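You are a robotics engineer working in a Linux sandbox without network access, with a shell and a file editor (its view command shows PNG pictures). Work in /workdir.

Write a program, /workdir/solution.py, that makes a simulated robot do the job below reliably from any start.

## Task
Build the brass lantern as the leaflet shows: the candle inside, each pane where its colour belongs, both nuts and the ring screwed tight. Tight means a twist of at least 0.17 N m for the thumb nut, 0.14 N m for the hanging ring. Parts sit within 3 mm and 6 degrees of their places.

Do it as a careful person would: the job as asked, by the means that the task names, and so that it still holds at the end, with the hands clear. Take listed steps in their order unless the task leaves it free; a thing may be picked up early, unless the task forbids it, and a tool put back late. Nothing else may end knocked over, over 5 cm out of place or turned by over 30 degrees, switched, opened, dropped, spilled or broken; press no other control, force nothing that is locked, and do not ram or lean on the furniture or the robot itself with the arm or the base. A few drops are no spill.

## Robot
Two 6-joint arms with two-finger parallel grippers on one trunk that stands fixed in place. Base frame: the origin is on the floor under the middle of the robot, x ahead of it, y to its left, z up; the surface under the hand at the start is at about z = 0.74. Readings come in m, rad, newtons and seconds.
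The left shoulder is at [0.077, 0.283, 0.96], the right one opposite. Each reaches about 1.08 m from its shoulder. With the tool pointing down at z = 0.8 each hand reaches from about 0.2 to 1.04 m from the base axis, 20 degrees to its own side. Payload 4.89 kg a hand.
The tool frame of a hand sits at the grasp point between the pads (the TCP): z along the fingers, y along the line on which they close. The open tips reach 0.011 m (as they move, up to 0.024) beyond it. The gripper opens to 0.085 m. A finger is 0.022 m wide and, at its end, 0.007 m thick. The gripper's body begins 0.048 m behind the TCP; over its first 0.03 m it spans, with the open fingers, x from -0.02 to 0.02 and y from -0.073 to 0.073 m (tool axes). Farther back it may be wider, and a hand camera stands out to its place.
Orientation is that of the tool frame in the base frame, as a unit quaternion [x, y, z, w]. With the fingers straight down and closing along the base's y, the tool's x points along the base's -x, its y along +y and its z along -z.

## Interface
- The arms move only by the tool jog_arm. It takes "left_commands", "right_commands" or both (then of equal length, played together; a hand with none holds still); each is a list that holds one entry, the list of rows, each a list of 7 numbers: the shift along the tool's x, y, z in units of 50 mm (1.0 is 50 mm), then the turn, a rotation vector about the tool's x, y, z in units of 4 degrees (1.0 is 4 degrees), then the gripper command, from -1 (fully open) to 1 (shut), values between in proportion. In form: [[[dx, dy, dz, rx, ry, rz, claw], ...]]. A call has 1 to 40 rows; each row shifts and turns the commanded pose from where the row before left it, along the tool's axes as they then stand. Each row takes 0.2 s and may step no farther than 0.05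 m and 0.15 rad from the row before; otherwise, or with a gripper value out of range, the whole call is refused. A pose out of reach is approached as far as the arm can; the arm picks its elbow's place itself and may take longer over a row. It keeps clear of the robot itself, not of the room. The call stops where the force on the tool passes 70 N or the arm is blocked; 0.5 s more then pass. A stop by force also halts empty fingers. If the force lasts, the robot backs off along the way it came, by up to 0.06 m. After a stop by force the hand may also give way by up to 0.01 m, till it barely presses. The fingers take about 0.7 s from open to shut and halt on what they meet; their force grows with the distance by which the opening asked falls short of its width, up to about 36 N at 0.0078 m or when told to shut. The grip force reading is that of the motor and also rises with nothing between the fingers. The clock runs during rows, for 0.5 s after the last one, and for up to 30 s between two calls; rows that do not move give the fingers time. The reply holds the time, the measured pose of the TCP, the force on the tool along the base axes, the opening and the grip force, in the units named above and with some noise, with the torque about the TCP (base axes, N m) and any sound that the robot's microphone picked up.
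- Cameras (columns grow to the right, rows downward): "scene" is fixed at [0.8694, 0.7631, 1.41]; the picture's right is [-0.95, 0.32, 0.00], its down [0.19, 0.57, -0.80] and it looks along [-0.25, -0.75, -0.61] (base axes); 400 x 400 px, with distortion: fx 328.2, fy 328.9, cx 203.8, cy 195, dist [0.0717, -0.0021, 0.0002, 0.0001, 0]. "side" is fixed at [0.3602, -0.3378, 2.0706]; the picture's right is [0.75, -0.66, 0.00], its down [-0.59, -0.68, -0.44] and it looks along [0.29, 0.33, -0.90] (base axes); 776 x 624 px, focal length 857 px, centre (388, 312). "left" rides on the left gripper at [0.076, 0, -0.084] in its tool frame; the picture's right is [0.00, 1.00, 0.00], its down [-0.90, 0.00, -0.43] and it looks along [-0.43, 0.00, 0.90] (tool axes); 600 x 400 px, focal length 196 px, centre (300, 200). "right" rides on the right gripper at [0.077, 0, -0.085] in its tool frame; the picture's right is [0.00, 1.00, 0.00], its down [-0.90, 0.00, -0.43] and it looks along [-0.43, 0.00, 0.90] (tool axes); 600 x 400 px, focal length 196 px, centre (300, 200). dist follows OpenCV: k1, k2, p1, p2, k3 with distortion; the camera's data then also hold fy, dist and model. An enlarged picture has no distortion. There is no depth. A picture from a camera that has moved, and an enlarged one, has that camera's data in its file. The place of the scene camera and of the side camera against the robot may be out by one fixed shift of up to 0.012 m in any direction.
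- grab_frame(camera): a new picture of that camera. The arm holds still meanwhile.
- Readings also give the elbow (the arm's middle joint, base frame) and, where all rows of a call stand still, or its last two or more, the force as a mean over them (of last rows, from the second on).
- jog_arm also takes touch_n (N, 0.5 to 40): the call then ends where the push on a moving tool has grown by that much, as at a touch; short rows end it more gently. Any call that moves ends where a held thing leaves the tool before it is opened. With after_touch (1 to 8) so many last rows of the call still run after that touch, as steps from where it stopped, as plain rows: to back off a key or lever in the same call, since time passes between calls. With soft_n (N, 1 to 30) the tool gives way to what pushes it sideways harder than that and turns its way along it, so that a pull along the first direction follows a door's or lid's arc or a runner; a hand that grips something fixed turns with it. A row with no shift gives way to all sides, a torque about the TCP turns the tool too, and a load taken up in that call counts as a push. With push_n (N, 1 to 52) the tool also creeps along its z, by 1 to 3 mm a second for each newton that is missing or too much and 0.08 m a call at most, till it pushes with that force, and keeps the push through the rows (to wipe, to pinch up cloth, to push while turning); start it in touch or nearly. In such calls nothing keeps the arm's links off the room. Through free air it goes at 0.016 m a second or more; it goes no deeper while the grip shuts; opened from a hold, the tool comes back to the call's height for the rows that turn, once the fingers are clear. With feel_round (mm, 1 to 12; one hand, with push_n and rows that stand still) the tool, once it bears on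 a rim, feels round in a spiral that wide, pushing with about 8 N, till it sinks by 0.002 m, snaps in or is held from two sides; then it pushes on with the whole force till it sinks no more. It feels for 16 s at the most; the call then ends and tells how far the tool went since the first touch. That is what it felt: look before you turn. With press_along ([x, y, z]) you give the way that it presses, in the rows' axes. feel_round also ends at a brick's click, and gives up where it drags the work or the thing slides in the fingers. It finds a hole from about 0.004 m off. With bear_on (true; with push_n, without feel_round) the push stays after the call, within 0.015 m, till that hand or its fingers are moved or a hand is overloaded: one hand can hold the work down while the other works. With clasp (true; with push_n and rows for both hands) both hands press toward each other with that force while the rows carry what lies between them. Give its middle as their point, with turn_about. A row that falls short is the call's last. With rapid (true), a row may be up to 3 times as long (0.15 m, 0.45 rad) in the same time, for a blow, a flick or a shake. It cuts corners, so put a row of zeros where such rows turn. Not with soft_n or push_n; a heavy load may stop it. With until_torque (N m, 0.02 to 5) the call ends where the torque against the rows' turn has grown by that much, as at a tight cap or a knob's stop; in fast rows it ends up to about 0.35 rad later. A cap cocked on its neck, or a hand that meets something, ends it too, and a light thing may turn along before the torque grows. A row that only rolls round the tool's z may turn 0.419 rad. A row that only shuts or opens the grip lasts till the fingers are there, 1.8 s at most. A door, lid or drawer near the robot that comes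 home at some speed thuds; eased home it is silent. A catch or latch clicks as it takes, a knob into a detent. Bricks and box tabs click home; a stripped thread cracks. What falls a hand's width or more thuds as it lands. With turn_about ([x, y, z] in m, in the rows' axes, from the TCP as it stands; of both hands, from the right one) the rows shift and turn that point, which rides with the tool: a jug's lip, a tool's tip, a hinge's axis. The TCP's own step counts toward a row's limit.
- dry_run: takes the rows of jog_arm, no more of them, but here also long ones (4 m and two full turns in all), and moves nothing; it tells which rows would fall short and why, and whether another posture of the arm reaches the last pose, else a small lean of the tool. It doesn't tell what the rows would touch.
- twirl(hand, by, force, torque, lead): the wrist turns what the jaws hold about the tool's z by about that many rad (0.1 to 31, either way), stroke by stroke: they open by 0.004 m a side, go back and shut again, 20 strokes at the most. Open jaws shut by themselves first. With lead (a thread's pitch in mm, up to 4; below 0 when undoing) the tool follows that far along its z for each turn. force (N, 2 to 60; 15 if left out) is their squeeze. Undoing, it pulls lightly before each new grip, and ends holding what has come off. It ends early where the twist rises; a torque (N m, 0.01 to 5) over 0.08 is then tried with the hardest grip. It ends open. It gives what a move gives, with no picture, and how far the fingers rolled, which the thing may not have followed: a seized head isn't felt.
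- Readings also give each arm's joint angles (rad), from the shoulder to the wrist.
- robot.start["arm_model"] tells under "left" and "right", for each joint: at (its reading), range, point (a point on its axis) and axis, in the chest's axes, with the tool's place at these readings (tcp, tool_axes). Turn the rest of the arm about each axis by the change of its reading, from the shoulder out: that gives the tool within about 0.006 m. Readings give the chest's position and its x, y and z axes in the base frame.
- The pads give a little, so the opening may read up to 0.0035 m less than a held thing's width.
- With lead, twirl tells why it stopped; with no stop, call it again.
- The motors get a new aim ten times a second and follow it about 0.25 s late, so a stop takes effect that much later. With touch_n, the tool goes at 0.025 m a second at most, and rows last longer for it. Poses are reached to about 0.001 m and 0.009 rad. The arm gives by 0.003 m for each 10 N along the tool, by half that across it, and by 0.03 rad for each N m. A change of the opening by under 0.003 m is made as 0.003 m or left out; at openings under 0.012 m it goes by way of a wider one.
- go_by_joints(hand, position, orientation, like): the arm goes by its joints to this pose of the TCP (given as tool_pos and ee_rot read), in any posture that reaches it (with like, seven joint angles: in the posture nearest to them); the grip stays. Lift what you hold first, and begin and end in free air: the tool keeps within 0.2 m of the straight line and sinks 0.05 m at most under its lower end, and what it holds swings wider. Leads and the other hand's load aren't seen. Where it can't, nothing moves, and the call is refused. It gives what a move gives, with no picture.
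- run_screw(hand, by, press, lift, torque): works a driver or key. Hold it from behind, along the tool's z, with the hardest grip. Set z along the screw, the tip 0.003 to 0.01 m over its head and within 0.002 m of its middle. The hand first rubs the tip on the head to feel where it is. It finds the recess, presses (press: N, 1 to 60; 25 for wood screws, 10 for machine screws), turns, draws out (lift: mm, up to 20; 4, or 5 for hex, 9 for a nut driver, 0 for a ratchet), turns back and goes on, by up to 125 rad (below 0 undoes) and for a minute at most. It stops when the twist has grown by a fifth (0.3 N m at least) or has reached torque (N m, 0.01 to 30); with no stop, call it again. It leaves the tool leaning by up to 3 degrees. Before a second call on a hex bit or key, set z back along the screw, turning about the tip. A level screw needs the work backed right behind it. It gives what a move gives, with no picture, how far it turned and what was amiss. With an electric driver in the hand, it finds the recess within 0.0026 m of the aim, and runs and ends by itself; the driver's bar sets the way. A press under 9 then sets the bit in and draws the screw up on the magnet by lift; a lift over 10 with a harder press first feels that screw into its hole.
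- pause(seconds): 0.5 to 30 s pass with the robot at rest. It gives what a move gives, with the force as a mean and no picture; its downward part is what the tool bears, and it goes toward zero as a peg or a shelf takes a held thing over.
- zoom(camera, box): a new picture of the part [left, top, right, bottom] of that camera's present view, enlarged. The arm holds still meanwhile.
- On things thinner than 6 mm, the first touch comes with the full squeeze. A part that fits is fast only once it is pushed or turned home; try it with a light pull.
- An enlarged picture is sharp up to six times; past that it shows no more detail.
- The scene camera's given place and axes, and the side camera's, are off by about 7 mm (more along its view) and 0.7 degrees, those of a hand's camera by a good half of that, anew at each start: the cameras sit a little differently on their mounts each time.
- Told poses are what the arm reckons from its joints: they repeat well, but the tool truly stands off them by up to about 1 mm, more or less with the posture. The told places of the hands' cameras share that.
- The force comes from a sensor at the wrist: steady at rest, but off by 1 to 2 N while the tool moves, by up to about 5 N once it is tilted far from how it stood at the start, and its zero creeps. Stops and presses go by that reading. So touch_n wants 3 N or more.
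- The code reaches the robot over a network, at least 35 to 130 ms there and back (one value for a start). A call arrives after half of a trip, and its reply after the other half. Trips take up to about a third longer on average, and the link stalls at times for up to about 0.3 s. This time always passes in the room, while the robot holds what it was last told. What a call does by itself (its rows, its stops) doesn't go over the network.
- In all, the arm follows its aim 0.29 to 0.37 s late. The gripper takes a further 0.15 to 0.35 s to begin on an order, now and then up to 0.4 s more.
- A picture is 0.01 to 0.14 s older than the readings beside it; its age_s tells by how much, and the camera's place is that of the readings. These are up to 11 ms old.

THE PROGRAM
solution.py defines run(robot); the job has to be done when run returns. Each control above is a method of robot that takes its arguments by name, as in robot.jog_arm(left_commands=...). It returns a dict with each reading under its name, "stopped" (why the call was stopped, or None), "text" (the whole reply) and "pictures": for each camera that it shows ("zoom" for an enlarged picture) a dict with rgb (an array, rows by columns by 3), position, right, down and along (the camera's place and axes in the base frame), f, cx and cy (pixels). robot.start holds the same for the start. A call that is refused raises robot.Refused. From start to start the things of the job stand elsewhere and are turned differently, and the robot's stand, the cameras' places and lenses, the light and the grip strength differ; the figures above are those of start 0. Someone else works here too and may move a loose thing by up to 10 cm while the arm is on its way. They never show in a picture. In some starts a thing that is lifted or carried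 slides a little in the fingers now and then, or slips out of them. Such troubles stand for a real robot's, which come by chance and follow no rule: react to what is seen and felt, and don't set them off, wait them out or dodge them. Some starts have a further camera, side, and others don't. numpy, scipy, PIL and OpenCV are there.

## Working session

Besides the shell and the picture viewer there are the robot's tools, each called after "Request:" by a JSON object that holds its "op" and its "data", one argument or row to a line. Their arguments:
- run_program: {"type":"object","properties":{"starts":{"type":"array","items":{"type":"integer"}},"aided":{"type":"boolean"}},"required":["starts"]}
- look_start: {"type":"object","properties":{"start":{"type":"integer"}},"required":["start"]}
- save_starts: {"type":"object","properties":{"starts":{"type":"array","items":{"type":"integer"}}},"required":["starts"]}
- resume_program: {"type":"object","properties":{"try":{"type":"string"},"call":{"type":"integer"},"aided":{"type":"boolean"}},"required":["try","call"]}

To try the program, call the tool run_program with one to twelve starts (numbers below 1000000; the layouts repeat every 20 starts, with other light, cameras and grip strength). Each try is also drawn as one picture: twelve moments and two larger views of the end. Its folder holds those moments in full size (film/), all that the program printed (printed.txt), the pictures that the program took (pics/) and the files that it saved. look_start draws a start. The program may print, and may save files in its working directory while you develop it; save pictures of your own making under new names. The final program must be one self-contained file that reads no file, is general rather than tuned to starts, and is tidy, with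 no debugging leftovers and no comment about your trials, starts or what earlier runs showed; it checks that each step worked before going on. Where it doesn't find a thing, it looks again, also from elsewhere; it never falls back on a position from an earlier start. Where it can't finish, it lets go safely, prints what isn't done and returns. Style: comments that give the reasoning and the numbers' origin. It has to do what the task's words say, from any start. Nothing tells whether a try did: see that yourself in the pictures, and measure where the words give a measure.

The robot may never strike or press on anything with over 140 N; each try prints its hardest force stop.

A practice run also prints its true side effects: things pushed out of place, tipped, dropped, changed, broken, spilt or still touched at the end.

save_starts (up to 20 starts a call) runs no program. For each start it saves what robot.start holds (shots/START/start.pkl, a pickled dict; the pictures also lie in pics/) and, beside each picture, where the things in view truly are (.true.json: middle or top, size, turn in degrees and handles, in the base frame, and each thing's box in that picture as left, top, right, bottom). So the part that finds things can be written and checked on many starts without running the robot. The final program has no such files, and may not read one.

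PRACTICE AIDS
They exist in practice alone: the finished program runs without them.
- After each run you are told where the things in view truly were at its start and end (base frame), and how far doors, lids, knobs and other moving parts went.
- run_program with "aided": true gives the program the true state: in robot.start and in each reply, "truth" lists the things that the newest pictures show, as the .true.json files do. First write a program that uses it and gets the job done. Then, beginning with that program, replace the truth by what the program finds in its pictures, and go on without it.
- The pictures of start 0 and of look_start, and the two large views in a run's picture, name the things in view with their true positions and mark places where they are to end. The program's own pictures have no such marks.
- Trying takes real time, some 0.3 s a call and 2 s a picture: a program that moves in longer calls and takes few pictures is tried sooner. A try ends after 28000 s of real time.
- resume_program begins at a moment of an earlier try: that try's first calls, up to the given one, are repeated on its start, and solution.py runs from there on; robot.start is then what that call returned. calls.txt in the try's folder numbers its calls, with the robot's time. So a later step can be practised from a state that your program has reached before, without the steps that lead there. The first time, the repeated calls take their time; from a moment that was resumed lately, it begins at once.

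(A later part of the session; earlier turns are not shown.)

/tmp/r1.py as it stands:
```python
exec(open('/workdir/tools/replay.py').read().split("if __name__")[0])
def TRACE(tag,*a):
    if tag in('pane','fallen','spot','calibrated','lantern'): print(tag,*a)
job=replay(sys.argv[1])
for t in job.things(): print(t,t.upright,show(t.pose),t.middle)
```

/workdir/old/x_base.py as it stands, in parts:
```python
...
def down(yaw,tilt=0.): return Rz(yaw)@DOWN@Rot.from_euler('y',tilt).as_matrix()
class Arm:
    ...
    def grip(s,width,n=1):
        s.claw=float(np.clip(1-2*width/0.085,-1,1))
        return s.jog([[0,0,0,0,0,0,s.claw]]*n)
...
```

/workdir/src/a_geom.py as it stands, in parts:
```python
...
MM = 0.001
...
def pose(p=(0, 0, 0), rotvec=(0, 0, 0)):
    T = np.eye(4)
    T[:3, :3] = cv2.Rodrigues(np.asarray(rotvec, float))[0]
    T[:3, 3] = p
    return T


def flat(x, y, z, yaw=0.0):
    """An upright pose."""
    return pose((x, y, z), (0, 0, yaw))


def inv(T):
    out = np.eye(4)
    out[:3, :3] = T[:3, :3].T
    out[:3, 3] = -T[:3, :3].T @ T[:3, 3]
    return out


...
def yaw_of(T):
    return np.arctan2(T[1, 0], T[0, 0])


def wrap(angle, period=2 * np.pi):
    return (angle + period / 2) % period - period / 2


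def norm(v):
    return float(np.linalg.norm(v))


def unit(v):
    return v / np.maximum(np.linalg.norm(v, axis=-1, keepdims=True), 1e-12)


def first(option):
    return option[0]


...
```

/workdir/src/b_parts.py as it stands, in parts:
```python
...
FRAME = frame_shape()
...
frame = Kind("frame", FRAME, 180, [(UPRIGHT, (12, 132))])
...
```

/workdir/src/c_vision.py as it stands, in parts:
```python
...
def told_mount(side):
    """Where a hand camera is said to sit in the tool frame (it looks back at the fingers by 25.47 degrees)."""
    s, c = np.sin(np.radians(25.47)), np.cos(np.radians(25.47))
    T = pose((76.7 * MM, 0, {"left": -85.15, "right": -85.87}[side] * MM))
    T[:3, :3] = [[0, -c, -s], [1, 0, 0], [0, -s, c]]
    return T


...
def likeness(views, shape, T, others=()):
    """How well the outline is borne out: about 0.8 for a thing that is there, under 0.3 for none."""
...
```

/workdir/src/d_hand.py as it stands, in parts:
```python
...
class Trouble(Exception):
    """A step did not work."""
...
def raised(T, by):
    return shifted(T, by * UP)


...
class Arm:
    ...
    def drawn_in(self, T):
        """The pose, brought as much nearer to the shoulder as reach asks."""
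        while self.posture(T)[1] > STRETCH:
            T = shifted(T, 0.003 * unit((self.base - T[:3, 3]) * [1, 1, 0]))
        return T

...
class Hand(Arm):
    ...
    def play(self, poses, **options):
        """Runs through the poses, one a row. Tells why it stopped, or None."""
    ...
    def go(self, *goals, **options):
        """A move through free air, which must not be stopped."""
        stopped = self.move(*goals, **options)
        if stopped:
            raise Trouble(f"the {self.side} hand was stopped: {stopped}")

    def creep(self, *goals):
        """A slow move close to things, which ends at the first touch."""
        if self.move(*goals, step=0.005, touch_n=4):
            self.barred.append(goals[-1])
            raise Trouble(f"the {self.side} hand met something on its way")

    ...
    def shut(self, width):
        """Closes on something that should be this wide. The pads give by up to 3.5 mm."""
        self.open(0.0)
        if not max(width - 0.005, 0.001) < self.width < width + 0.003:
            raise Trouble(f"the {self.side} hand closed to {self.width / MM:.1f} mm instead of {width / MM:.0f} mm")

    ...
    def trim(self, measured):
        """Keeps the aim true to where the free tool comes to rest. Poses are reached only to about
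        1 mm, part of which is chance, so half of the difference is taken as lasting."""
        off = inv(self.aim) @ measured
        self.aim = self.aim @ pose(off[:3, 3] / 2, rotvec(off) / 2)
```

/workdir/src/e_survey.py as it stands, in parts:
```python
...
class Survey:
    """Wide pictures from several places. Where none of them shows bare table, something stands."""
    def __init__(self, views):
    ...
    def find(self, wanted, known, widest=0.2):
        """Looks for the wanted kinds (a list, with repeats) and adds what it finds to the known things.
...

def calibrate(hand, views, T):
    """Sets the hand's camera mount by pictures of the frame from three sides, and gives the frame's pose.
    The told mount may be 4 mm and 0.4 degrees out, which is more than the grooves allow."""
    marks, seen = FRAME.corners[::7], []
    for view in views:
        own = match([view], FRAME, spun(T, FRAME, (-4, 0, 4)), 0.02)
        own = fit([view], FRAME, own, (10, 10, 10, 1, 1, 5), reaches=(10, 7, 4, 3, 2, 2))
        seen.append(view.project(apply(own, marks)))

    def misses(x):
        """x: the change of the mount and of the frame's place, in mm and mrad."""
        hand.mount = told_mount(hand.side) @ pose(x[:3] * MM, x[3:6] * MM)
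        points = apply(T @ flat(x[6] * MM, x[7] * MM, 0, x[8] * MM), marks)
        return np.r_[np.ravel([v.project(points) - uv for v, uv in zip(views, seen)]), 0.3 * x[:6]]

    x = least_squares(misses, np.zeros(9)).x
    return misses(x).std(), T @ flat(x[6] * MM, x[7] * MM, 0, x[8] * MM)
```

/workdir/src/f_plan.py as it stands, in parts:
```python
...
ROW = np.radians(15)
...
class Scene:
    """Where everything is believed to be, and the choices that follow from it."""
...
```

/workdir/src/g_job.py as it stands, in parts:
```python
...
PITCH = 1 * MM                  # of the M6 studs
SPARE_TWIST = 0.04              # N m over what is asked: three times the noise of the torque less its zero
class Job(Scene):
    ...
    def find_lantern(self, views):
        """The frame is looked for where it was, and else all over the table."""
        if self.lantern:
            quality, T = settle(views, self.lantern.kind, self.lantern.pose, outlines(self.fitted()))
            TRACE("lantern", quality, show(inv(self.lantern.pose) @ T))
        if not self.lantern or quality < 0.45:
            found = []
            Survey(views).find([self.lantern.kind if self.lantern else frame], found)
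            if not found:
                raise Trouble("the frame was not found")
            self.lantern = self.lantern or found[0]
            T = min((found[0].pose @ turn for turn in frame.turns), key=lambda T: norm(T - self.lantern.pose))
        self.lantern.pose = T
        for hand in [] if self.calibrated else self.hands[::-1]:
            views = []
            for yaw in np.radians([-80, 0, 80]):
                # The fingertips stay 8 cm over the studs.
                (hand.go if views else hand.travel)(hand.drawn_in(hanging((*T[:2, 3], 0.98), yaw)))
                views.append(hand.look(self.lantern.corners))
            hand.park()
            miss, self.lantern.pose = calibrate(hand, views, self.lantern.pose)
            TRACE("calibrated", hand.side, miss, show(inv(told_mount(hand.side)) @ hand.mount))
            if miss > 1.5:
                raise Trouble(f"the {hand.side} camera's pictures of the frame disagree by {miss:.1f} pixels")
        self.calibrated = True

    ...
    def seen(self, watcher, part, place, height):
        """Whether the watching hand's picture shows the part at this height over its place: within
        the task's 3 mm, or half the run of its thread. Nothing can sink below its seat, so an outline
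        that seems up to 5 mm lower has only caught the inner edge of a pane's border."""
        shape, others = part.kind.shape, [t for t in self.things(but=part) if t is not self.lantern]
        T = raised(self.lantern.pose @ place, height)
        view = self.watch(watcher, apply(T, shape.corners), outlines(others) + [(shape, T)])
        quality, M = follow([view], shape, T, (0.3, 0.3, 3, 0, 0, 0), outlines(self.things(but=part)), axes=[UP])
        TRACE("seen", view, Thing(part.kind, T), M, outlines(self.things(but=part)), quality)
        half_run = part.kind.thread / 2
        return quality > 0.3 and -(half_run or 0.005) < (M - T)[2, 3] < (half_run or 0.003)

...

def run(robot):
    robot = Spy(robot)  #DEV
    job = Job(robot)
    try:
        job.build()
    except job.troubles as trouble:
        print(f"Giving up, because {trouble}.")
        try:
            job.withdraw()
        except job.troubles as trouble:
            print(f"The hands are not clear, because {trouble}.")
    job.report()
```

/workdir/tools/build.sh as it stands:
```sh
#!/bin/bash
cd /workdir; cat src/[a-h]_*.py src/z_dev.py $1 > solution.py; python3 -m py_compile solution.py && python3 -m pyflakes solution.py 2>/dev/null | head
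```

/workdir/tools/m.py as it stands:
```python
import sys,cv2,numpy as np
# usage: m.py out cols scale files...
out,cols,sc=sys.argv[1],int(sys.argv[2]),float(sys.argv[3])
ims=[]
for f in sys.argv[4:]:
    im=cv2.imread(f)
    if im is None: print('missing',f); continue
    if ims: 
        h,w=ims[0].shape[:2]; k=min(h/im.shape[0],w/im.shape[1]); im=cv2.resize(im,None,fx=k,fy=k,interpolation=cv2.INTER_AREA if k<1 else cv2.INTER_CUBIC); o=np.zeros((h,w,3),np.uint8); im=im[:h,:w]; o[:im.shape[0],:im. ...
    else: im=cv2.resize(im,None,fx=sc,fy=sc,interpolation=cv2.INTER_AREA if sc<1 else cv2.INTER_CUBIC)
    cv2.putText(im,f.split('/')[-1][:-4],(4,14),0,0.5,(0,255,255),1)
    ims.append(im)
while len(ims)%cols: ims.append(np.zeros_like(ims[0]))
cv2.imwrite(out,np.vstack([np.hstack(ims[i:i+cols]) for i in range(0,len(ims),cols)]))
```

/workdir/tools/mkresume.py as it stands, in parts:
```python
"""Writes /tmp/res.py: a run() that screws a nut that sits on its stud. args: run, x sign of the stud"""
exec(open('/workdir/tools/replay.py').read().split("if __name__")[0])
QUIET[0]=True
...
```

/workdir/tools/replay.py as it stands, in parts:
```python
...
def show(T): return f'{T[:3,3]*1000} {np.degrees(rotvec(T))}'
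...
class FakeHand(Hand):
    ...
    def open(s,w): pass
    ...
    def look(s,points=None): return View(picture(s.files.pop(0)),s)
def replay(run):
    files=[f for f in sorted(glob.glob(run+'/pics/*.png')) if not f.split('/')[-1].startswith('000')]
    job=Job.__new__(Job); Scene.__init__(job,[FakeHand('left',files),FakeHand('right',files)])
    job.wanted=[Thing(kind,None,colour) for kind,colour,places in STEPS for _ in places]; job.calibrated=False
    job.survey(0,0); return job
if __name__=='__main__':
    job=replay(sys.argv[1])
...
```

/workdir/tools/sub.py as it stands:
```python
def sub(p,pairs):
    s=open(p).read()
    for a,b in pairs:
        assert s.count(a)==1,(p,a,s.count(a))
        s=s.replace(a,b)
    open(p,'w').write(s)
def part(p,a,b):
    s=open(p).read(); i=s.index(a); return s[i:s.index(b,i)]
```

```bash
cd /workdir; export OMP_NUM_THREADS=1; cp /tmp/res.py /tmp/res0.py; cat >> /tmp/res.py <<'E'

def tighten(self, hand, G, start, stroke):
    part=self.slack; kind=part.kind
    row = ROW if G[2, 2] < -0.999 else ROW / 2
    def turn(a, b, sink, **options):
        angles = np.linspace(a, b, int(abs(b - a) / row - 0.01) + 2)[1:]
        return hand.play([raised(start @ flat(0, 0, 0, -c) @ G, -sink) for c in angles], **options)
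    tool=start@G
    hand.go(hand.drawn_in(raised(tool, 0.05)))
    hand.creep(hand.drawn_in(raised(tool, 0.025)), tool)
    marks=np.linspace(0,stroke,9)
    for rep in range(4):
        m=marks if rep%2==0 else marks[::-1]
        z=[hand.twist]; p=[]
        for a,b in zip(m,m[1:]):
            turn(a,b,0); z.append(hand.twist)
            if rep>1: p.append(hand.robot.pause(seconds=0.5)[hand.side+'_torque'][2])
        print(rep,z[::1-2*(rep%2)],p[::1-2*(rep%2)])
    print([hand.robot.pause(seconds=0.5)[hand.side+'_torque'][2] for _ in range(6)])
    print([hand.robot.pause(seconds=2)[hand.side+'_torque'][2] for _ in range(6)])
    z=[]
    for _ in range(6): hand.play([hand.aim]); z.append(hand.twist)
    print(z)
    print([hand.robot.pause(seconds=30)[hand.side+'_torque'][2] for _ in range(4)])
    raise Trouble('end')
Job.tighten=tighten
E
tools/build.sh /tmp/res.py; grep -h "SEEN.*\(nut\|ring\)" runs/01[3-9]_*/log.txt | sed 's/.*_seen_\([a-z]*\).* q \([0-9.]*\) *moved \[\([^]]*\)\].*/\1 \2 \3/' | awk '{printf "%s:%s:%s ", substr($1,1,1),$2,$5}'
```

```text
n:0.83:0.03 n:0.66:-0.2 n:0.52:0.28 n:0.5:0.89 r:0.84:-0.64 r:0.62:0.69 r:0.88:-0.43 r:0.8:0.31 r:0.85:-0.51 r:0.82:0.48 n:0.78:0.25 n:0.89:-0.45 n:0.58:-0.46 n:0.76:-0.44 r:0.78:-0.57 r:0.73:0.5 n:0.62:0.17 n:0.69:-0.21 n:0.52:0.88 n:0.81:-0.22 r:0.88:-0.37 r:0.79:0.81 n:0.65:0.89 n:0.77:0.16 n:0.8:0.2 n:0.82:0.32 n:0.73:-0.03 n:0.72:0.91 n:0.71:0.31 n:0.79:0.68 n:0.8:0.15 n:0.76:0.8 n:0.59:-0.03 r:0.85:-0.48 r:0.78:0.66 n:0.76:0.68 n:0.77:0.23 n:0.75:-0.1 n:0.62:0.03 r:0.77:-0.41 r:0.67:0.67 n:0.65:0.05 n:0.81:-0.43 n:0.55:0.43 n:0.74:-0.04 r:0.78:-0.55 r:0.72:0.49 n:0.72:0.24 n:0.67:-0.24 n:0.62:0.11 n:0.72:-0.07 r:0.82:-0.4 r:0.74:0.61 n:0.82:0.59 n:0.73:-0.34 n:0.86:-0.22 n:0.67:-0.32 r:0.83:-0.59 r:0.84:0.41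 n:0.74:0.44 n:0.63:-0.3 n:0.83:-0.51 n:0.79:0.67 n:0.75:0.2 r:0.87:-0.51 r:0.82:0.5 n:0.61:0.64 n:0.81:-0.28 n:0.79:0.2 n:0.88:-0.24 r:0.83:-0.52 r:0.82:0.47 
```

Request:
{"op": "resume_program", "data": {
  "try": "023_start967798",
  "call": 371
}}

```text
start 967798: the program ran to its end; ended at 926 s after 76 calls; force stops 0; side effects: none; picture: runs/025_start967798/film.png
truly, at the start (base frame, m): lantern frame middle [0.798, 0.045, 0.814], turned 178.0 degrees; green pane middle [0.829, 0.338, 0.802], turned -80.0 degrees; red pane middle [0.842, 0.264, 0.802], turned -80.0 degrees; blue pane middle [0.855, 0.191, 0.802], turned -80.0 degrees; red pane middle [0.824, -0.15, 0.802], turned -88.0 degrees; blue pane middle [0.828, -0.225, 0.802], turned -88.0 degrees; green pane middle [0.831, -0.3, 0.802], turned -88.0 degrees; pillar candle middle [0.722, 0.275, 0.776], turned -7.0 degrees; lantern roof middle [0.635, -0.216, 0.781], turned 41.0 degrees; thumb nut middle [0.696, 0.221, 0.755], turned 54.0 degrees; thumb nut middle [0.583, 0.432, 0.755], turned -8.0 degrees; hanging ring middle [0.642, -0.016, 0.748], turned 125.0 degrees; pane rack middle [0.842, 0.264, 0.753], turned -80.0 degrees; pane rack middle [0.828, -0.225, 0.753], turned -88.0 degrees
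truly, at the end (base frame, m): lantern frame middle [0.798, 0.044, 0.814], turned 178.0 degrees; green pane middle [0.799, 0.095, 0.818], turned -2.0 degrees; blue pane middle [0.756, 0.071, 0.818], turned 58.0 degrees; red pane middle [0.754, 0.021, 0.818], turned 118.0 degrees; green pane middle [0.797, -0.006, 0.818], turned -2.0 degrees; lantern roof middle [0.798, 0.044, 0.915], turned -2.0 degrees; thumb nut middle [0.718, 0.047, 0.892], turned 14.0 degrees; thumb nut middle [0.878, 0.041, 0.898], turned -58.0 degrees; hanging ring middle [0.642, -0.016, 0.748], turned 125.0 degrees; leaflet middle [1.024, 0.061, 0.873], turned -96.0 degrees; pane rack middle [0.842, 0.264, 0.753], turned -80.0 degrees; pane rack middle [0.828, -0.225, 0.753], turned -88.0 degrees
0 [-0.07, -0.1, -0.06, -0.04, -0.02, -0.05, -0.02, -0.03, -0.03] []
1 [-0.09, -0.1, -0.1, -0.02, -0.05, 0.0, 0.0, 0.01, -0.03] []
2 [-0.09, -0.09, -0.07, -0.04, -0.02, 0.0, -0.02, -0.02, -0.05] [-0.1, -0.07, -0.04, -0.01, -0.01, 0.0, 0.0, -0.04]
3 [-0.06, -0.07, -0.08, -0.02, -0.01, -0.01, -0.02, -0.01, -0.05] [-0.08, -0.07, -0.08, -0.03, 0.01, 0.0, -0.03, 0.01]
[-0.08, -0.09, -0.09, -0.07, -0.08, -0.08]
[-0.08, -0.06, -0.08, -0.07, -0.06, -0.08]
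[-0.08, -0.07, -0.09, -0.08, -0.08, -0.07]
[-0.08, -0.07, -0.08, -0.08]
end
Not done: screw the nut tight.
```

```bash
cd /workdir; export OMP_NUM_THREADS=1; cp -r src old/src_run023; cat > /tmp/e1.py <<'E'
exec(open('tools/sub.py').read())
s=open('src/g_job.py').read()
a=s.index('    def tighten('); b=s.index('def run(robot)')
s=s[:a]+'''    def tighten(self, hand, G, start, stroke):
        """Fast strokes till the part meets its seat, then small steps, as a stop by torque makes the
        wrist spring back. Ends when three steps have met enough twist. If the pads slip before that, the
        grip can do no more: 20 steps (1.4 rad) then do, or 40 if none was tight. Gives the greatest twist."""
        part = self.slack
        kind = part.kind
        row = ROW if G[2, 2] < -0.999 else ROW / 2      # only a pure roll may pass 0.15 rad a row

        def turn(a, b, sink=0.0, **options):
            """From angle a to b of the stroke; the fingers bear down by `sink`, so that the thread catches.
            Tells whether the twist has stopped the hand."""
            angles = np.linspace(a, b, int(abs(b - a) / row - 0.01) + 2)[1:]
            stopped = hand.play([raised(start @ flat(0, 0, 0, -c) @ G, -sink) for c in angles], **options)
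            if stopped and "torque" not in stopped:
                raise Trouble(f"the {hand.side} hand was stopped: {stopped}")
            return bool(stopped)

        def regrip(a, b):
            hand.open(kind.clear)
            turn(a, b)
            hand.trim(hand.pose)
            hand.shut(kind.grip[0])
            return b

        hand.go(hand.drawn_in(raised(start @ G, 0.05)))
        hand.creep(hand.drawn_in(raised(start @ G, 0.025)), start @ G)
        # In a leaning hand the sensor's zero changes by 0.1 N m along a stroke, so open fingers read it first.
        marks, zeros = np.linspace(0, stroke, 9), [hand.twist]
        for a, b in zip(marks, marks[1:]):
            turn(a, b)
            zeros.append(hand.twist)
        TRACE("zeros", zeros)
        angle = regrip(stroke, yaw_of(inv(part.pose) @ start) % kind.period)
        left, careful, twists = 2 * np.pi * (kind.thread / PITCH + 4), 2, []
        while left > 0:
            before = angle
            if careful:
                angle = min(angle + 0.07, stroke)
                turn(before, angle, 0.0007)
                twist = hand.twist - np.interp(angle, marks, zeros)
                TRACE("twist", round(twist, 3), round(left, 2))
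                if twist < kind.tight / 2:
                    careful -= 1
                else:
                    twists.append(twist)
                    enough = sum(t > kind.tight + SPARE_TWIST for t in twists) == 3 or twist > 2 * kind.tight
                    if enough or len(twists) >= (20 if max(twists) > kind.tight else 40):
                        return max(twists)
            else:
                careful = 5 * turn(before, stroke, 0.0007, until_torque=0.1)
                angle = np.pi + wrap(yaw_of(start) - yaw_of(hand.aim @ inv(G)) - np.pi + 0.2) - 0.2
            # A small step counts as a quarter of a radian, so that pads which only slip end the loop too.
            left -= max(angle - before, 0.25)
            if angle > stroke - 0.02:
                angle = regrip(angle, angle % kind.period)
        raise Trouble(f"the {part} turns without getting tight")


'''+s[b:]
open('src/g_job.py','w').write(s)
sub('src/g_job.py',[
('''        """Whether the watching hand's picture shows the part at this height over its place: within
        the task's 3 mm, or half the run of its thread. Nothing can sink below its seat, so an outline
        that seems up to 5 mm lower has only caught the inner edge of a pane's border."""''',
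'''        """Whether the watching hand's picture, which is good to 1 mm, shows the part at this height over
        its place: within the task's 3 mm, or 1.5 mm once it is screwed down. Nothing can sink below its
        seat, so an outline that seems up to 5 mm lower has only caught the inner edge of a pane's border."""'''),
('''        half_run = part.kind.thread / 2
        return quality > 0.3 and -(half_run or 0.005) < (M - T)[2, 3] < (half_run or 0.003)''',
'''        return quality > 0.3 and -0.005 < (M - T)[2, 3] < (0.0015 if part is self.slack else 0.003)'''),
])
sub('src/e_survey.py',[
('''    """Sets the hand's camera mount by pictures of the frame from three sides, and gives the frame's pose.
    The told mount may be 4 mm and 0.4 degrees out, which is more than the grooves allow."""''',
'''    """Sets the hand's camera mount by pictures of the frame from three sides, and gives the frame's pose
    with its likeness. The told mount is some 4 mm and 0.4 degrees out, which is more than the grooves allow."""'''),
('''    return misses(x).std(), T @ flat(x[6] * MM, x[7] * MM, 0, x[8] * MM)''',
'''    misses(x)
    # Only the brackets tell the hexagon's sides apart, and only pictures this close show them clearly.
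    poses = [T @ flat(x[6] * MM, x[7] * MM, 0, x[8] * MM + turn) for turn in np.radians([0, 60, -60])]
    return max(((likeness(views, FRAME, U), U) for U in poses), key=first)'''),
])
sub('src/g_job.py',[
('''            miss, self.lantern.pose = calibrate(hand, views, self.lantern.pose)
            TRACE("calibrated", hand.side, miss, show(inv(told_mount(hand.side)) @ hand.mount))
            if miss > 1.5:
                raise Trouble(f"the {hand.side} camera's pictures of the frame disagree by {miss:.1f} pixels")''',
'''            quality, self.lantern.pose = calibrate(hand, views, self.lantern.pose)
            TRACE("calibrated", hand.side, quality, show(inv(told_mount(hand.side)) @ hand.mount))
            if quality < 0.7:
                raise Trouble(f"the {hand.side} camera's pictures of the frame do not agree")'''),
])
E
python /tmp/e1.py; cat > /tmp/r3.py <<'E'
"""Stress: extra mount errors in the first look for the frame; all views against one hand's views."""
exec(open('/workdir/tools/replay.py').read().split("if __name__")[0])
out=[]
def TRACE(tag,*a):
    if tag in('spot',): out.append((float(a[0]),a[2][0][2] if a[2] else 0))
rng=np.random.default_rng(1)
for run in sys.argv[1:]:
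    files=[f for f in sorted(glob.glob(run+'/pics/*.png')) if not f.split('/')[-1].startswith('000')]
    job=Job.__new__(Job); Scene.__init__(job,[FakeHand('left',files),FakeHand('right',files)]); job.calibrated=False
    views=[h.look() for h in job.hands for _ in range(4)]
    job.find_lantern(views); T=job.lantern.pose
    true=[h.mount for h in job.hands]; line=run.split('/')[-1]
    for h,m in zip(job.hands,true):
        h.mount=m@pose(unit(rng.normal(size=3))*0.014,rng.normal(size=3)*0.005)
    for some in (views,views[:4],views[4:]):
        out.clear(); found=[]
        try: Survey(some).find([frame],found)
        except Exception as e: out.append(repr(e))
        line+=f' | {len(out)} {out[-1] if out else None} '+(f'{norm((found[0].pose-T)[:2,3])*1000:.0f}mm {np.degrees(wrap(yaw_of(found[0].pose)-yaw_of(T),np.pi)):.0f}' if found else 'NONE')
    print(line,flush=True)
E
(python /tmp/r3.py runs/023_* runs/020_*  > /tmp/a.txt &  python /tmp/r3.py runs/021_* runs/022_start6* > /tmp/b.txt; wait); cat /tmp/a.txt /tmp/b.txt
```

```text
023_start130266 | 1 (0.550000011920929, 0.59) 15mm 2 | 1 (0.46000000834465027, 0.87) 15mm 0 | 1 (0.5600000023841858, 0.73) 13mm -1
023_start277750 | 1 (0.4699999988079071, 0.7) 12mm -1 | 5 (0.3499999940395355, 0.23) NONE | 1 (0.49000000953674316, 0.74) 10mm -0
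023_start351934 | 1 (0.49000000953674316, 0.53) 13mm -2 | 1 (0.5600000023841858, 0.73) 12mm -2 | 5 (0.36000001430511475, 0.06) NONE
023_start408881 | 1 (0.6100000143051147, 0.69) 15mm -0 | 1 (0.5899999737739563, 0.77) 12mm 0 | 1 (0.6000000238418579, 0.77) 15mm -0
023_start48213 | 1 (0.47999998927116394, 0.48) 16mm 0 | 1 (0.4399999976158142, 0.8) 16mm 0 | 1 (0.5199999809265137, 0.63) 8mm 0
023_start512359 | 1 (0.5299999713897705, 0.52) 1mm -60 | 1 (0.4699999988079071, 0.61) 3mm -2 | 1 (0.44999998807907104, 0.63) 6mm -1
023_start633115 | 1 (0.5, 0.56) 13mm 7 | 1 (0.5099999904632568, 0.74) 14mm 0 | 1 (0.5299999713897705, 0.62) 8mm 0
023_start704128 | 1 (0.49000000953674316, 0.65) 13mm 0 | 2 (0.44999998807907104, 0.71) 9mm 60 | 1 (0.47999998927116394, 0.77) 15mm 1
023_start818472 | 2 (0.41999998688697815, 0.48) 11mm -3 | 2 (0.4399999976158142, 0.62) 7mm -0 | 1 (0.5099999904632568, 0.71) 11mm -0
023_start900003 | 1 (0.4300000071525574, 0.71) 7mm -0 | 2 (0.4399999976158142, 0.5) 23mm 56 | 3 (0.4099999964237213, 0.64) 5mm -1
023_start90417 | 2 (0.4699999988079071, 0.54) 11mm -1 | 2 (0.49000000953674316, 0.8) 14mm 0 | 1 (0.4699999988079071, 0.67) 13mm 1
023_start967798 | 1 (0.5099999904632568, 0.46) 15mm 0 | 2 (0.41999998688697815, 0.62) 15mm -60 | 3 (0.38999998569488525, 0.73) 16mm 60
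020_start135 | 1 (0.5299999713897705, 0.78) 12mm -2 | 1 (0.5199999809265137, 0.83) 14mm 0 | 4 (0.4099999964237213, 0.78) 11mm 0
020_start143 | 1 (0.5199999809265137, 0.66) 10mm -2 | 2 (0.46000000834465027, 0.69) 11mm 2 | 1 (0.5799999833106995, 0.78) 8mm 0
020_start148 | 1 (0.5699999928474426, 0.5) 15mm 0 | 1 (0.47999998927116394, 0.79) 15mm 0 | 1 (0.44999998807907104, 0.69) 10mm 0
020_start152 | 1 (0.44999998807907104, 0.59) 5mm -0 | 2 (0.4300000071525574, 0.66) 10mm 0 | 2 (0.4399999976158142, 0.62) 7mm 1
021_start201 | 3 (0.3799999952316284, 0.55) 15mm 62 | 1 (0.5099999904632568, 0.83) 16mm 0 | 1 (0.5099999904632568, 0.82) 14mm 0
021_start222 | 1 (0.5400000214576721, 0.75) 14mm -0 | 1 (0.5099999904632568, 0.77) 14mm -0 | 1 (0.46000000834465027, 0.78) 11mm 0
021_start245 | 1 (0.6200000047683716, 0.59) 17mm -0 | 1 (0.5, 0.81) 13mm -0 | 1 (0.6200000047683716, 0.79) 17mm -0
021_start266 | 1 (0.6100000143051147, 0.77) 14mm 1 | 1 (0.5199999809265137, 0.82) 14mm 0 | 1 (0.5799999833106995, 0.78) 15mm 1
021_start290 | 2 (0.4300000071525574, 0.48) 15mm 0 | 5 (0.3400000035762787, 0.1) NONE | 2 (0.4000000059604645, 0.53) 5mm -60
021_start313 | 1 (0.4699999988079071, 0.56) 3mm 61 | 1 (0.4300000071525574, 0.6) 4mm 3 | 1 (0.46000000834465027, 0.57) 4mm 60
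021_start334 | 1 (0.5899999737739563, 0.58) 14mm 0 | 1 (0.5199999809265137, 0.78) 14mm 0 | 1 (0.5199999809265137, 0.62) 10mm 3
021_start357 | 1 (0.5400000214576721, 0.62) 14mm 1 | 1 (0.47999998927116394, 0.69) 9mm -0 | 1 (0.5199999809265137, 0.72) 14mm 1
021_start379 | 1 (0.5099999904632568, 0.5) 3mm -7 | 3 (0.41999998688697815, 0.61) 8mm 0 | 1 (0.550000011920929, 0.68) 8mm 1
021_start404 | 1 (0.4399999976158142, 0.72) 3mm -0 | 2 (0.4399999976158142, 0.78) 11mm 1 | 3 (0.4399999976158142, 0.62) 4mm -59
021_start418 | 5 (0.3700000047683716, 0.4) NONE | 3 (0.4099999964237213, 0.75) 14mm -60 | 2 (0.4300000071525574, 0.61) 11mm 60
021_start435 | 5 (0.3100000023841858, 0.04) NONE | 1 (0.47999998927116394, 0.73) 14mm 0 | 3 (0.4099999964237213, 0.8) 16mm -0
022_start609 | 1 (0.5600000023841858, 0.76) 12mm -0 | 1 (0.6000000238418579, 0.78) 13mm 2 | 1 (0.4399999976158142, 0.78) 9mm -1
022_start631 | 1 (0.5299999713897705, 0.69) 7mm -2 | 2 (0.4399999976158142, 0.66) 6mm 0 | 1 (0.5199999809265137, 0.72) 7mm 0
022_start652 | 1 (0.5099999904632568, 0.58) 12mm -6 | 2 (0.5099999904632568, 0.79) 14mm -0 | 1 (0.5199999809265137, 0.68) 13mm -1
022_start676 | 2 (0.4099999964237213, 0.58) 3mm 0 | 2 (0.46000000834465027, 0.64) 8mm 0 | 4 (0.38999998569488525, 0.59) 5mm 59
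022_start698 | 2 (0.38999998569488525, 0.53) 5mm -1 | 3 (0.46000000834465027, 0.7) 11mm 0 | 1 (0.5099999904632568, 0.57) 5mm 1
```

```bash
cd /workdir; export OMP_NUM_THREADS=1; cat > /tmp/e2.py <<'E'
exec(open('tools/sub.py').read())
sub('src/e_survey.py',[
('''    # Only the brackets tell the hexagon's sides apart, and only pictures this close show them clearly.
    poses = [T @ flat(x[6] * MM, x[7] * MM, 0, x[8] * MM + turn) for turn in np.radians([0, 60, -60])]
    return max(((likeness(views, FRAME, U), U) for U in poses), key=first)''',
'''    return best_side(views, FRAME, T @ flat(x[6] * MM, x[7] * MM, 0, x[8] * MM))'''),
('''def calibrate(hand, views, T):
    """Sets the hand's camera mount by pictures of the frame from three sides, and gives the frame's pose
    with its likeness. The told mount''',
'''def best_side(views, shape, T):
    """The frame's likeness and pose, turned by one side if it fits better so: only its two brackets
    tell the hexagon's sides apart."""
    poses = [T @ flat(0, 0, 0, turn) for turn in np.radians([0, 60, -60])]
    return max(((likeness(views, shape, U), U) for U in poses), key=first)


def calibrate(hand, views, T):
    """Sets the hand's camera mount by pictures of the frame from three sides, and gives the frame's
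    likeness and pose. The told mount'''),
('''likeness and pose. The told mount is some 4 mm and 0.4 degrees out, which is more than the grooves allow."""''',
 '''likeness and pose. The told mount is some 4 mm and 0.4 degrees out: more than the grooves allow."""'''),
])
sub('src/g_job.py',[
('''            found = []
            Survey(views).find([self.lantern.kind if self.lantern else frame], found)
            if not found:
                raise Trouble("the frame was not found")
            self.lantern = self.lantern or found[0]
            T = min((found[0].pose @ turn for turn in frame.turns), key=lambda T: norm(T - self.lantern.pose))
''','''            found = []
            # The two cameras may disagree till they are calibrated, so each one's pictures are also tried alone.
            for some in (views, *([v for v in views if v.hand is hand] for hand in self.hands)):
                if some and not found:
                    Survey(some).find([self.lantern.kind if self.lantern else frame], found)
            if not found:
                raise Trouble("the frame was not found")
            self.lantern = self.lantern or found[0]
            _, T = best_side(views, self.lantern.kind.shape, found[0].pose)
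            T = min((T @ turn for turn in frame.turns), key=lambda U: norm(U - self.lantern.pose))
''')])
E
python /tmp/e2.py; cat > /tmp/r4.py <<'E'
exec(open('/workdir/tools/replay.py').read().split("if __name__")[0])
out=[]
def TRACE(tag,*a):
    if tag=='calibrated': out.append(f'{a[0]} q {a[1]:.2f}')
for run in sys.argv[1:]:
    files=[f for f in sorted(glob.glob(run+'/pics/*.png')) if not f.split('/')[-1].startswith('000')]
    job=Job.__new__(Job); Scene.__init__(job,[FakeHand('left',files),FakeHand('right',files)]); job.calibrated=False
    views=[h.look() for h in job.hands for _ in range(4)]
    out.clear(); job.find_lantern(views); T=job.lantern.pose
    print(run.split('/')[-1],out,round(np.degrees(yaw_of(T))%180),[round(float(likeness(views,FRAME,T@flat(0,0,0,k*np.pi/3))),2) for k in (0,1,-1)],flush=True)
E
(python /tmp/r4.py runs/023_*  > /tmp/a.txt &  python /tmp/r4.py runs/021_*  > /tmp/b.txt; wait); cat /tmp/a.txt /tmp/b.txt; python /tmp/r1.py runs/023_start48213; head -120 runs/023_start48213/calls.txt | tail -60 | awk '{printf "%s:%s:%s ", $1,$2,substr($4,1,1)}';  ls runs/023_start48213/pics | grep png | head -70 | tr '\n' ' '
```

```text
023_start130266 ['right q 0.90', 'left q 0.89'] 98 [0.8, 0.69, 0.71]
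023_start277750 ['right q 0.88', 'left q 0.90'] 8 [0.78, 0.74, 0.71]
023_start351934 ['right q 0.90', 'left q 0.89'] 10 [0.76, 0.72, 0.71]
023_start408881 ['right q 0.92', 'left q 0.89'] 5 [0.81, 0.74, 0.75]
023_start48213 ['right q 0.89', 'left q 0.89'] 18 [0.81, 0.76, 0.76]
023_start512359 ['right q 0.89', 'left q 0.90'] 175 [0.81, 0.74, 0.73]
023_start633115 ['right q 0.90', 'left q 0.90'] 95 [0.82, 0.72, 0.74]
023_start704128 ['right q 0.90', 'left q 0.88'] 23 [0.81, 0.73, 0.71]
023_start818472 ['right q 0.91', 'left q 0.90'] 92 [0.81, 0.72, 0.72]
023_start900003 ['right q 0.90', 'left q 0.90'] 89 [0.83, 0.76, 0.75]
023_start90417 ['right q 0.91', 'left q 0.90'] 120 [0.83, 0.73, 0.75]
023_start967798 ['right q 0.91', 'left q 0.90'] 177 [0.76, 0.74, 0.72]
021_start201 ['right q 0.90', 'left q 0.90'] 4 [0.82, 0.75, 0.74]
021_start222 ['right q 0.91', 'left q 0.90'] 158 [0.82, 0.7, 0.75]
021_start245 ['right q 0.89', 'left q 0.89'] 110 [0.8, 0.73, 0.74]
021_start266 ['right q 0.91', 'left q 0.90'] 98 [0.82, 0.74, 0.72]
021_start290 ['right q 0.90', 'left q 0.90'] 8 [0.78, 0.72, 0.71]
021_start313 ['right q 0.90', 'left q 0.90'] 18 [0.78, 0.76, 0.75]
021_start334 ['right q 0.91', 'left q 0.91'] 9 [0.82, 0.74, 0.75]
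021_start357 ['right q 0.91', 'left q 0.91'] 120 [0.75, 0.65, 0.68]
021_start379 ['right q 0.91', 'left q 0.90'] 174 [0.77, 0.72, 0.72]
021_start404 ['right q 0.91', 'left q 0.90'] 90 [0.82, 0.75, 0.75]
021_start418 ['right q 0.89', 'left q 0.90'] 177 [0.79, 0.73, 0.71]
021_start435 ['right q 0.91', 'left q 0.92'] 95 [0.85, 0.76, 0.75]
spot 0.53 [0.606 0.024] [('frame', 1, 0.81)]
calibrated right 0.8917892530084802 [2.525 0.231 5.566] [0.22  0.148 0.051]
calibrated left 0.8937681052848687 [1.366 1.576 3.869] [ 0.091 -0.058 -0.044]
spot 0.62 [ 0.507 -0.39 ] [('roof', 1, 0.92)]
spot 0.63 [ 0.711 -0.225] [('rack', 1, 0.87)]
spot 0.58 [0.633 0.258] [('rack', 1, 0.85)]
pane 0.79 green
pane 0.77 blue
pane 0.75 red
pane 0.78 blue
pane 0.83 red
pane 0.78 None
fallen green 0.98 [ 0.759 -0.264] 0.002 0.71 green
fallen green 0.75 [ 0.756 -0.234] 0.026 0.69 green
fallen green 0.72 [ 0.753 -0.183] 0.026 0.65 green
fallen green 0.7 [0.675 0.249] 0.002 0.42 green
fallen green 0.69 [0.675 0.162] 0.002 0.44 green
spot 0.91 [0.504 0.294] [('nut', 1, 0.89), ('nut', 0, 0.39), ('ring', 1, 0.29), ('ring', 0, 0.18)]
spot 0.9 [0.81  0.267] [('nut', 1, 0.86), ('nut', 0, 0.52), ('ring', 1, 0.2), ('ring', 0, 0.18)]
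spot 0.81 [0.54  0.219] [('candle', 1, 0.89), ('candle', 0, 0.34), ('ring', 1, 0.25), ('ring', 0, 0.18)]
spot 0.75 [0.438 0.006] [('ring', 1, 0.38), ('ring', 0, 0.7)]
frame True [609.806  27.238 740.   ] [ 0.    -0.    18.411] [0.61  0.027 0.814]
roof True [ 505.022 -388.635  740.   ] [ 0.    -0.    36.747] [ 0.505 -0.389  0.781]
rack True [ 712.559 -224.241  740.   ] [ 0.    -0.    92.917] [ 0.713 -0.224  0.753]
rack True [633.928 256.761 740.   ] [-0.    -0.    89.204] [0.634 0.257 0.753]
green pane True [ 716.375 -299.144  748.   ] [ 0.    -0.    92.917] [ 0.716 -0.299  0.802]
blue pane True [ 712.559 -224.241  748.   ] [ 0.    -0.    92.917] [ 0.713 -0.224  0.802]
red pane True [ 708.742 -149.338  748.   ] [ 0.    -0.    92.917] [ 0.709 -0.149  0.802]
blue pane True [632.886 181.768 748.   ] [-0.    -0.    89.204] [0.633 0.182 0.802]
red pane True [633.928 256.761 748.   ] [-0.    -0.    89.204] [0.634 0.257 0.802]
green pane False [ 752.274 -253.612  766.101] [-77.214  55.243  63.612] [ 0.747 -0.2    0.768]
nut True [503.291 293.339 740.   ] [ 0. -0. -0.] [0.503 0.293 0.755]
nut True [808.473 267.095 740.   ] [ 0. -0. -0.] [0.808 0.267 0.755]
candle True [538.965 218.899 740.   ] [-0. -0. -0.] [0.539 0.219 0.775]
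ring False [432.299  16.04  754.454] [101.12   35.224  26.737] [ 0.446 -0.002  0.748]
61:132.8:j 62:134.2:j 63:136.5:j 64:139.4:j 65:142.8:j 66:145.1:j 67:145.1:z 68:145.5:z 69:145.9:z 70:147.0:j 71:148.7:j 72:153.3:j 73:155.4:j 74:156.5:j 75:158.8:j 76:158.8:z 77:159.2:z 78:161.5:j 79:164.8:j 80:168.9:j 81:168.9:z 82:172.5:j 83:174.0:j 84:175.5:j 85:177.8:j 86:182.7:j 87:184.8:j 88:189.9:j 89:192.2:j 90:192.2:z 91:192.6:z 92:192.9:z 93:194.0:j 94:195.7:j 95:195.7:z 96:196.1:z 97:196.4:z 98:197.5:j 99:199.2:j 100:203.9:j 101:205.7:j 102:207.0:j 103:209.3:j 104:209.3:z 105:209.6:z 106:211.1:j 107:216.2:j 108:219.5:j 109:219.6:z 110:223.2:j 111:224.7:j 112:226.1:j 113:228.4:j 114:232.7:j 115:236.4:j 116:238.7:j 117:238.8:z 118:239.2:z 119:239.5:z 120:240.6:j 000_left.png 000_right.png 000_scene.png 000_side.png 007_left.png 010_left.png 012_left.png 014_left.png 018_right.png 020_right.png 023_right.png 025_right.png 030_zoom.png 032_zoom.png 035_zoom.png 039_zoom.png 041_zoom.png 044_zoom.png 049_zoom.png 061_zoom.png 062_zoom.png 063_zoom.png 069_zoom.png 070_zoom.png 075_zoom.png 085_zoom.png 086_zoom.png 087_zoom.png 096_zoom.png 097_zoom.png 102_zoom.png 113_zoom.png 114_zoom.png 115_zoom.png 119_zoom.png 120_zoom.png 121_zoom.png 129_zoom.png 130_zoom.png 135_zoom.png 144_zoom.png 145_zoom.png 146_zoom.png 154_zoom.png 155_zoom.png 162_left.png 164_left.png 166_left.png 168_left.png 173_right.png 175_right.png 177_right.png 179_right.png 184_zoom.png 193_zoom.png 194_zoom.png 195_zoom.png 203_zoom.png 204_zoom.png 208_zoom.png 217_zoom.png 218_zoom.png 219_zoom.png 222_zoom.png 223_zoom.png 224_zoom.png 232_zoom.png 233_zoom.png 238_zoom.png 247_zoom.png 
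```

```bash
cd /workdir; export OMP_NUM_THREADS=1; R=runs/023_start48213/pics; python tools/m.py v/f3.png 3 0.9 $R/{007,010,012,014}_left.png $R/{018,020,023,025}_right.png $R/162_left.png
```

```text
(no output)
```

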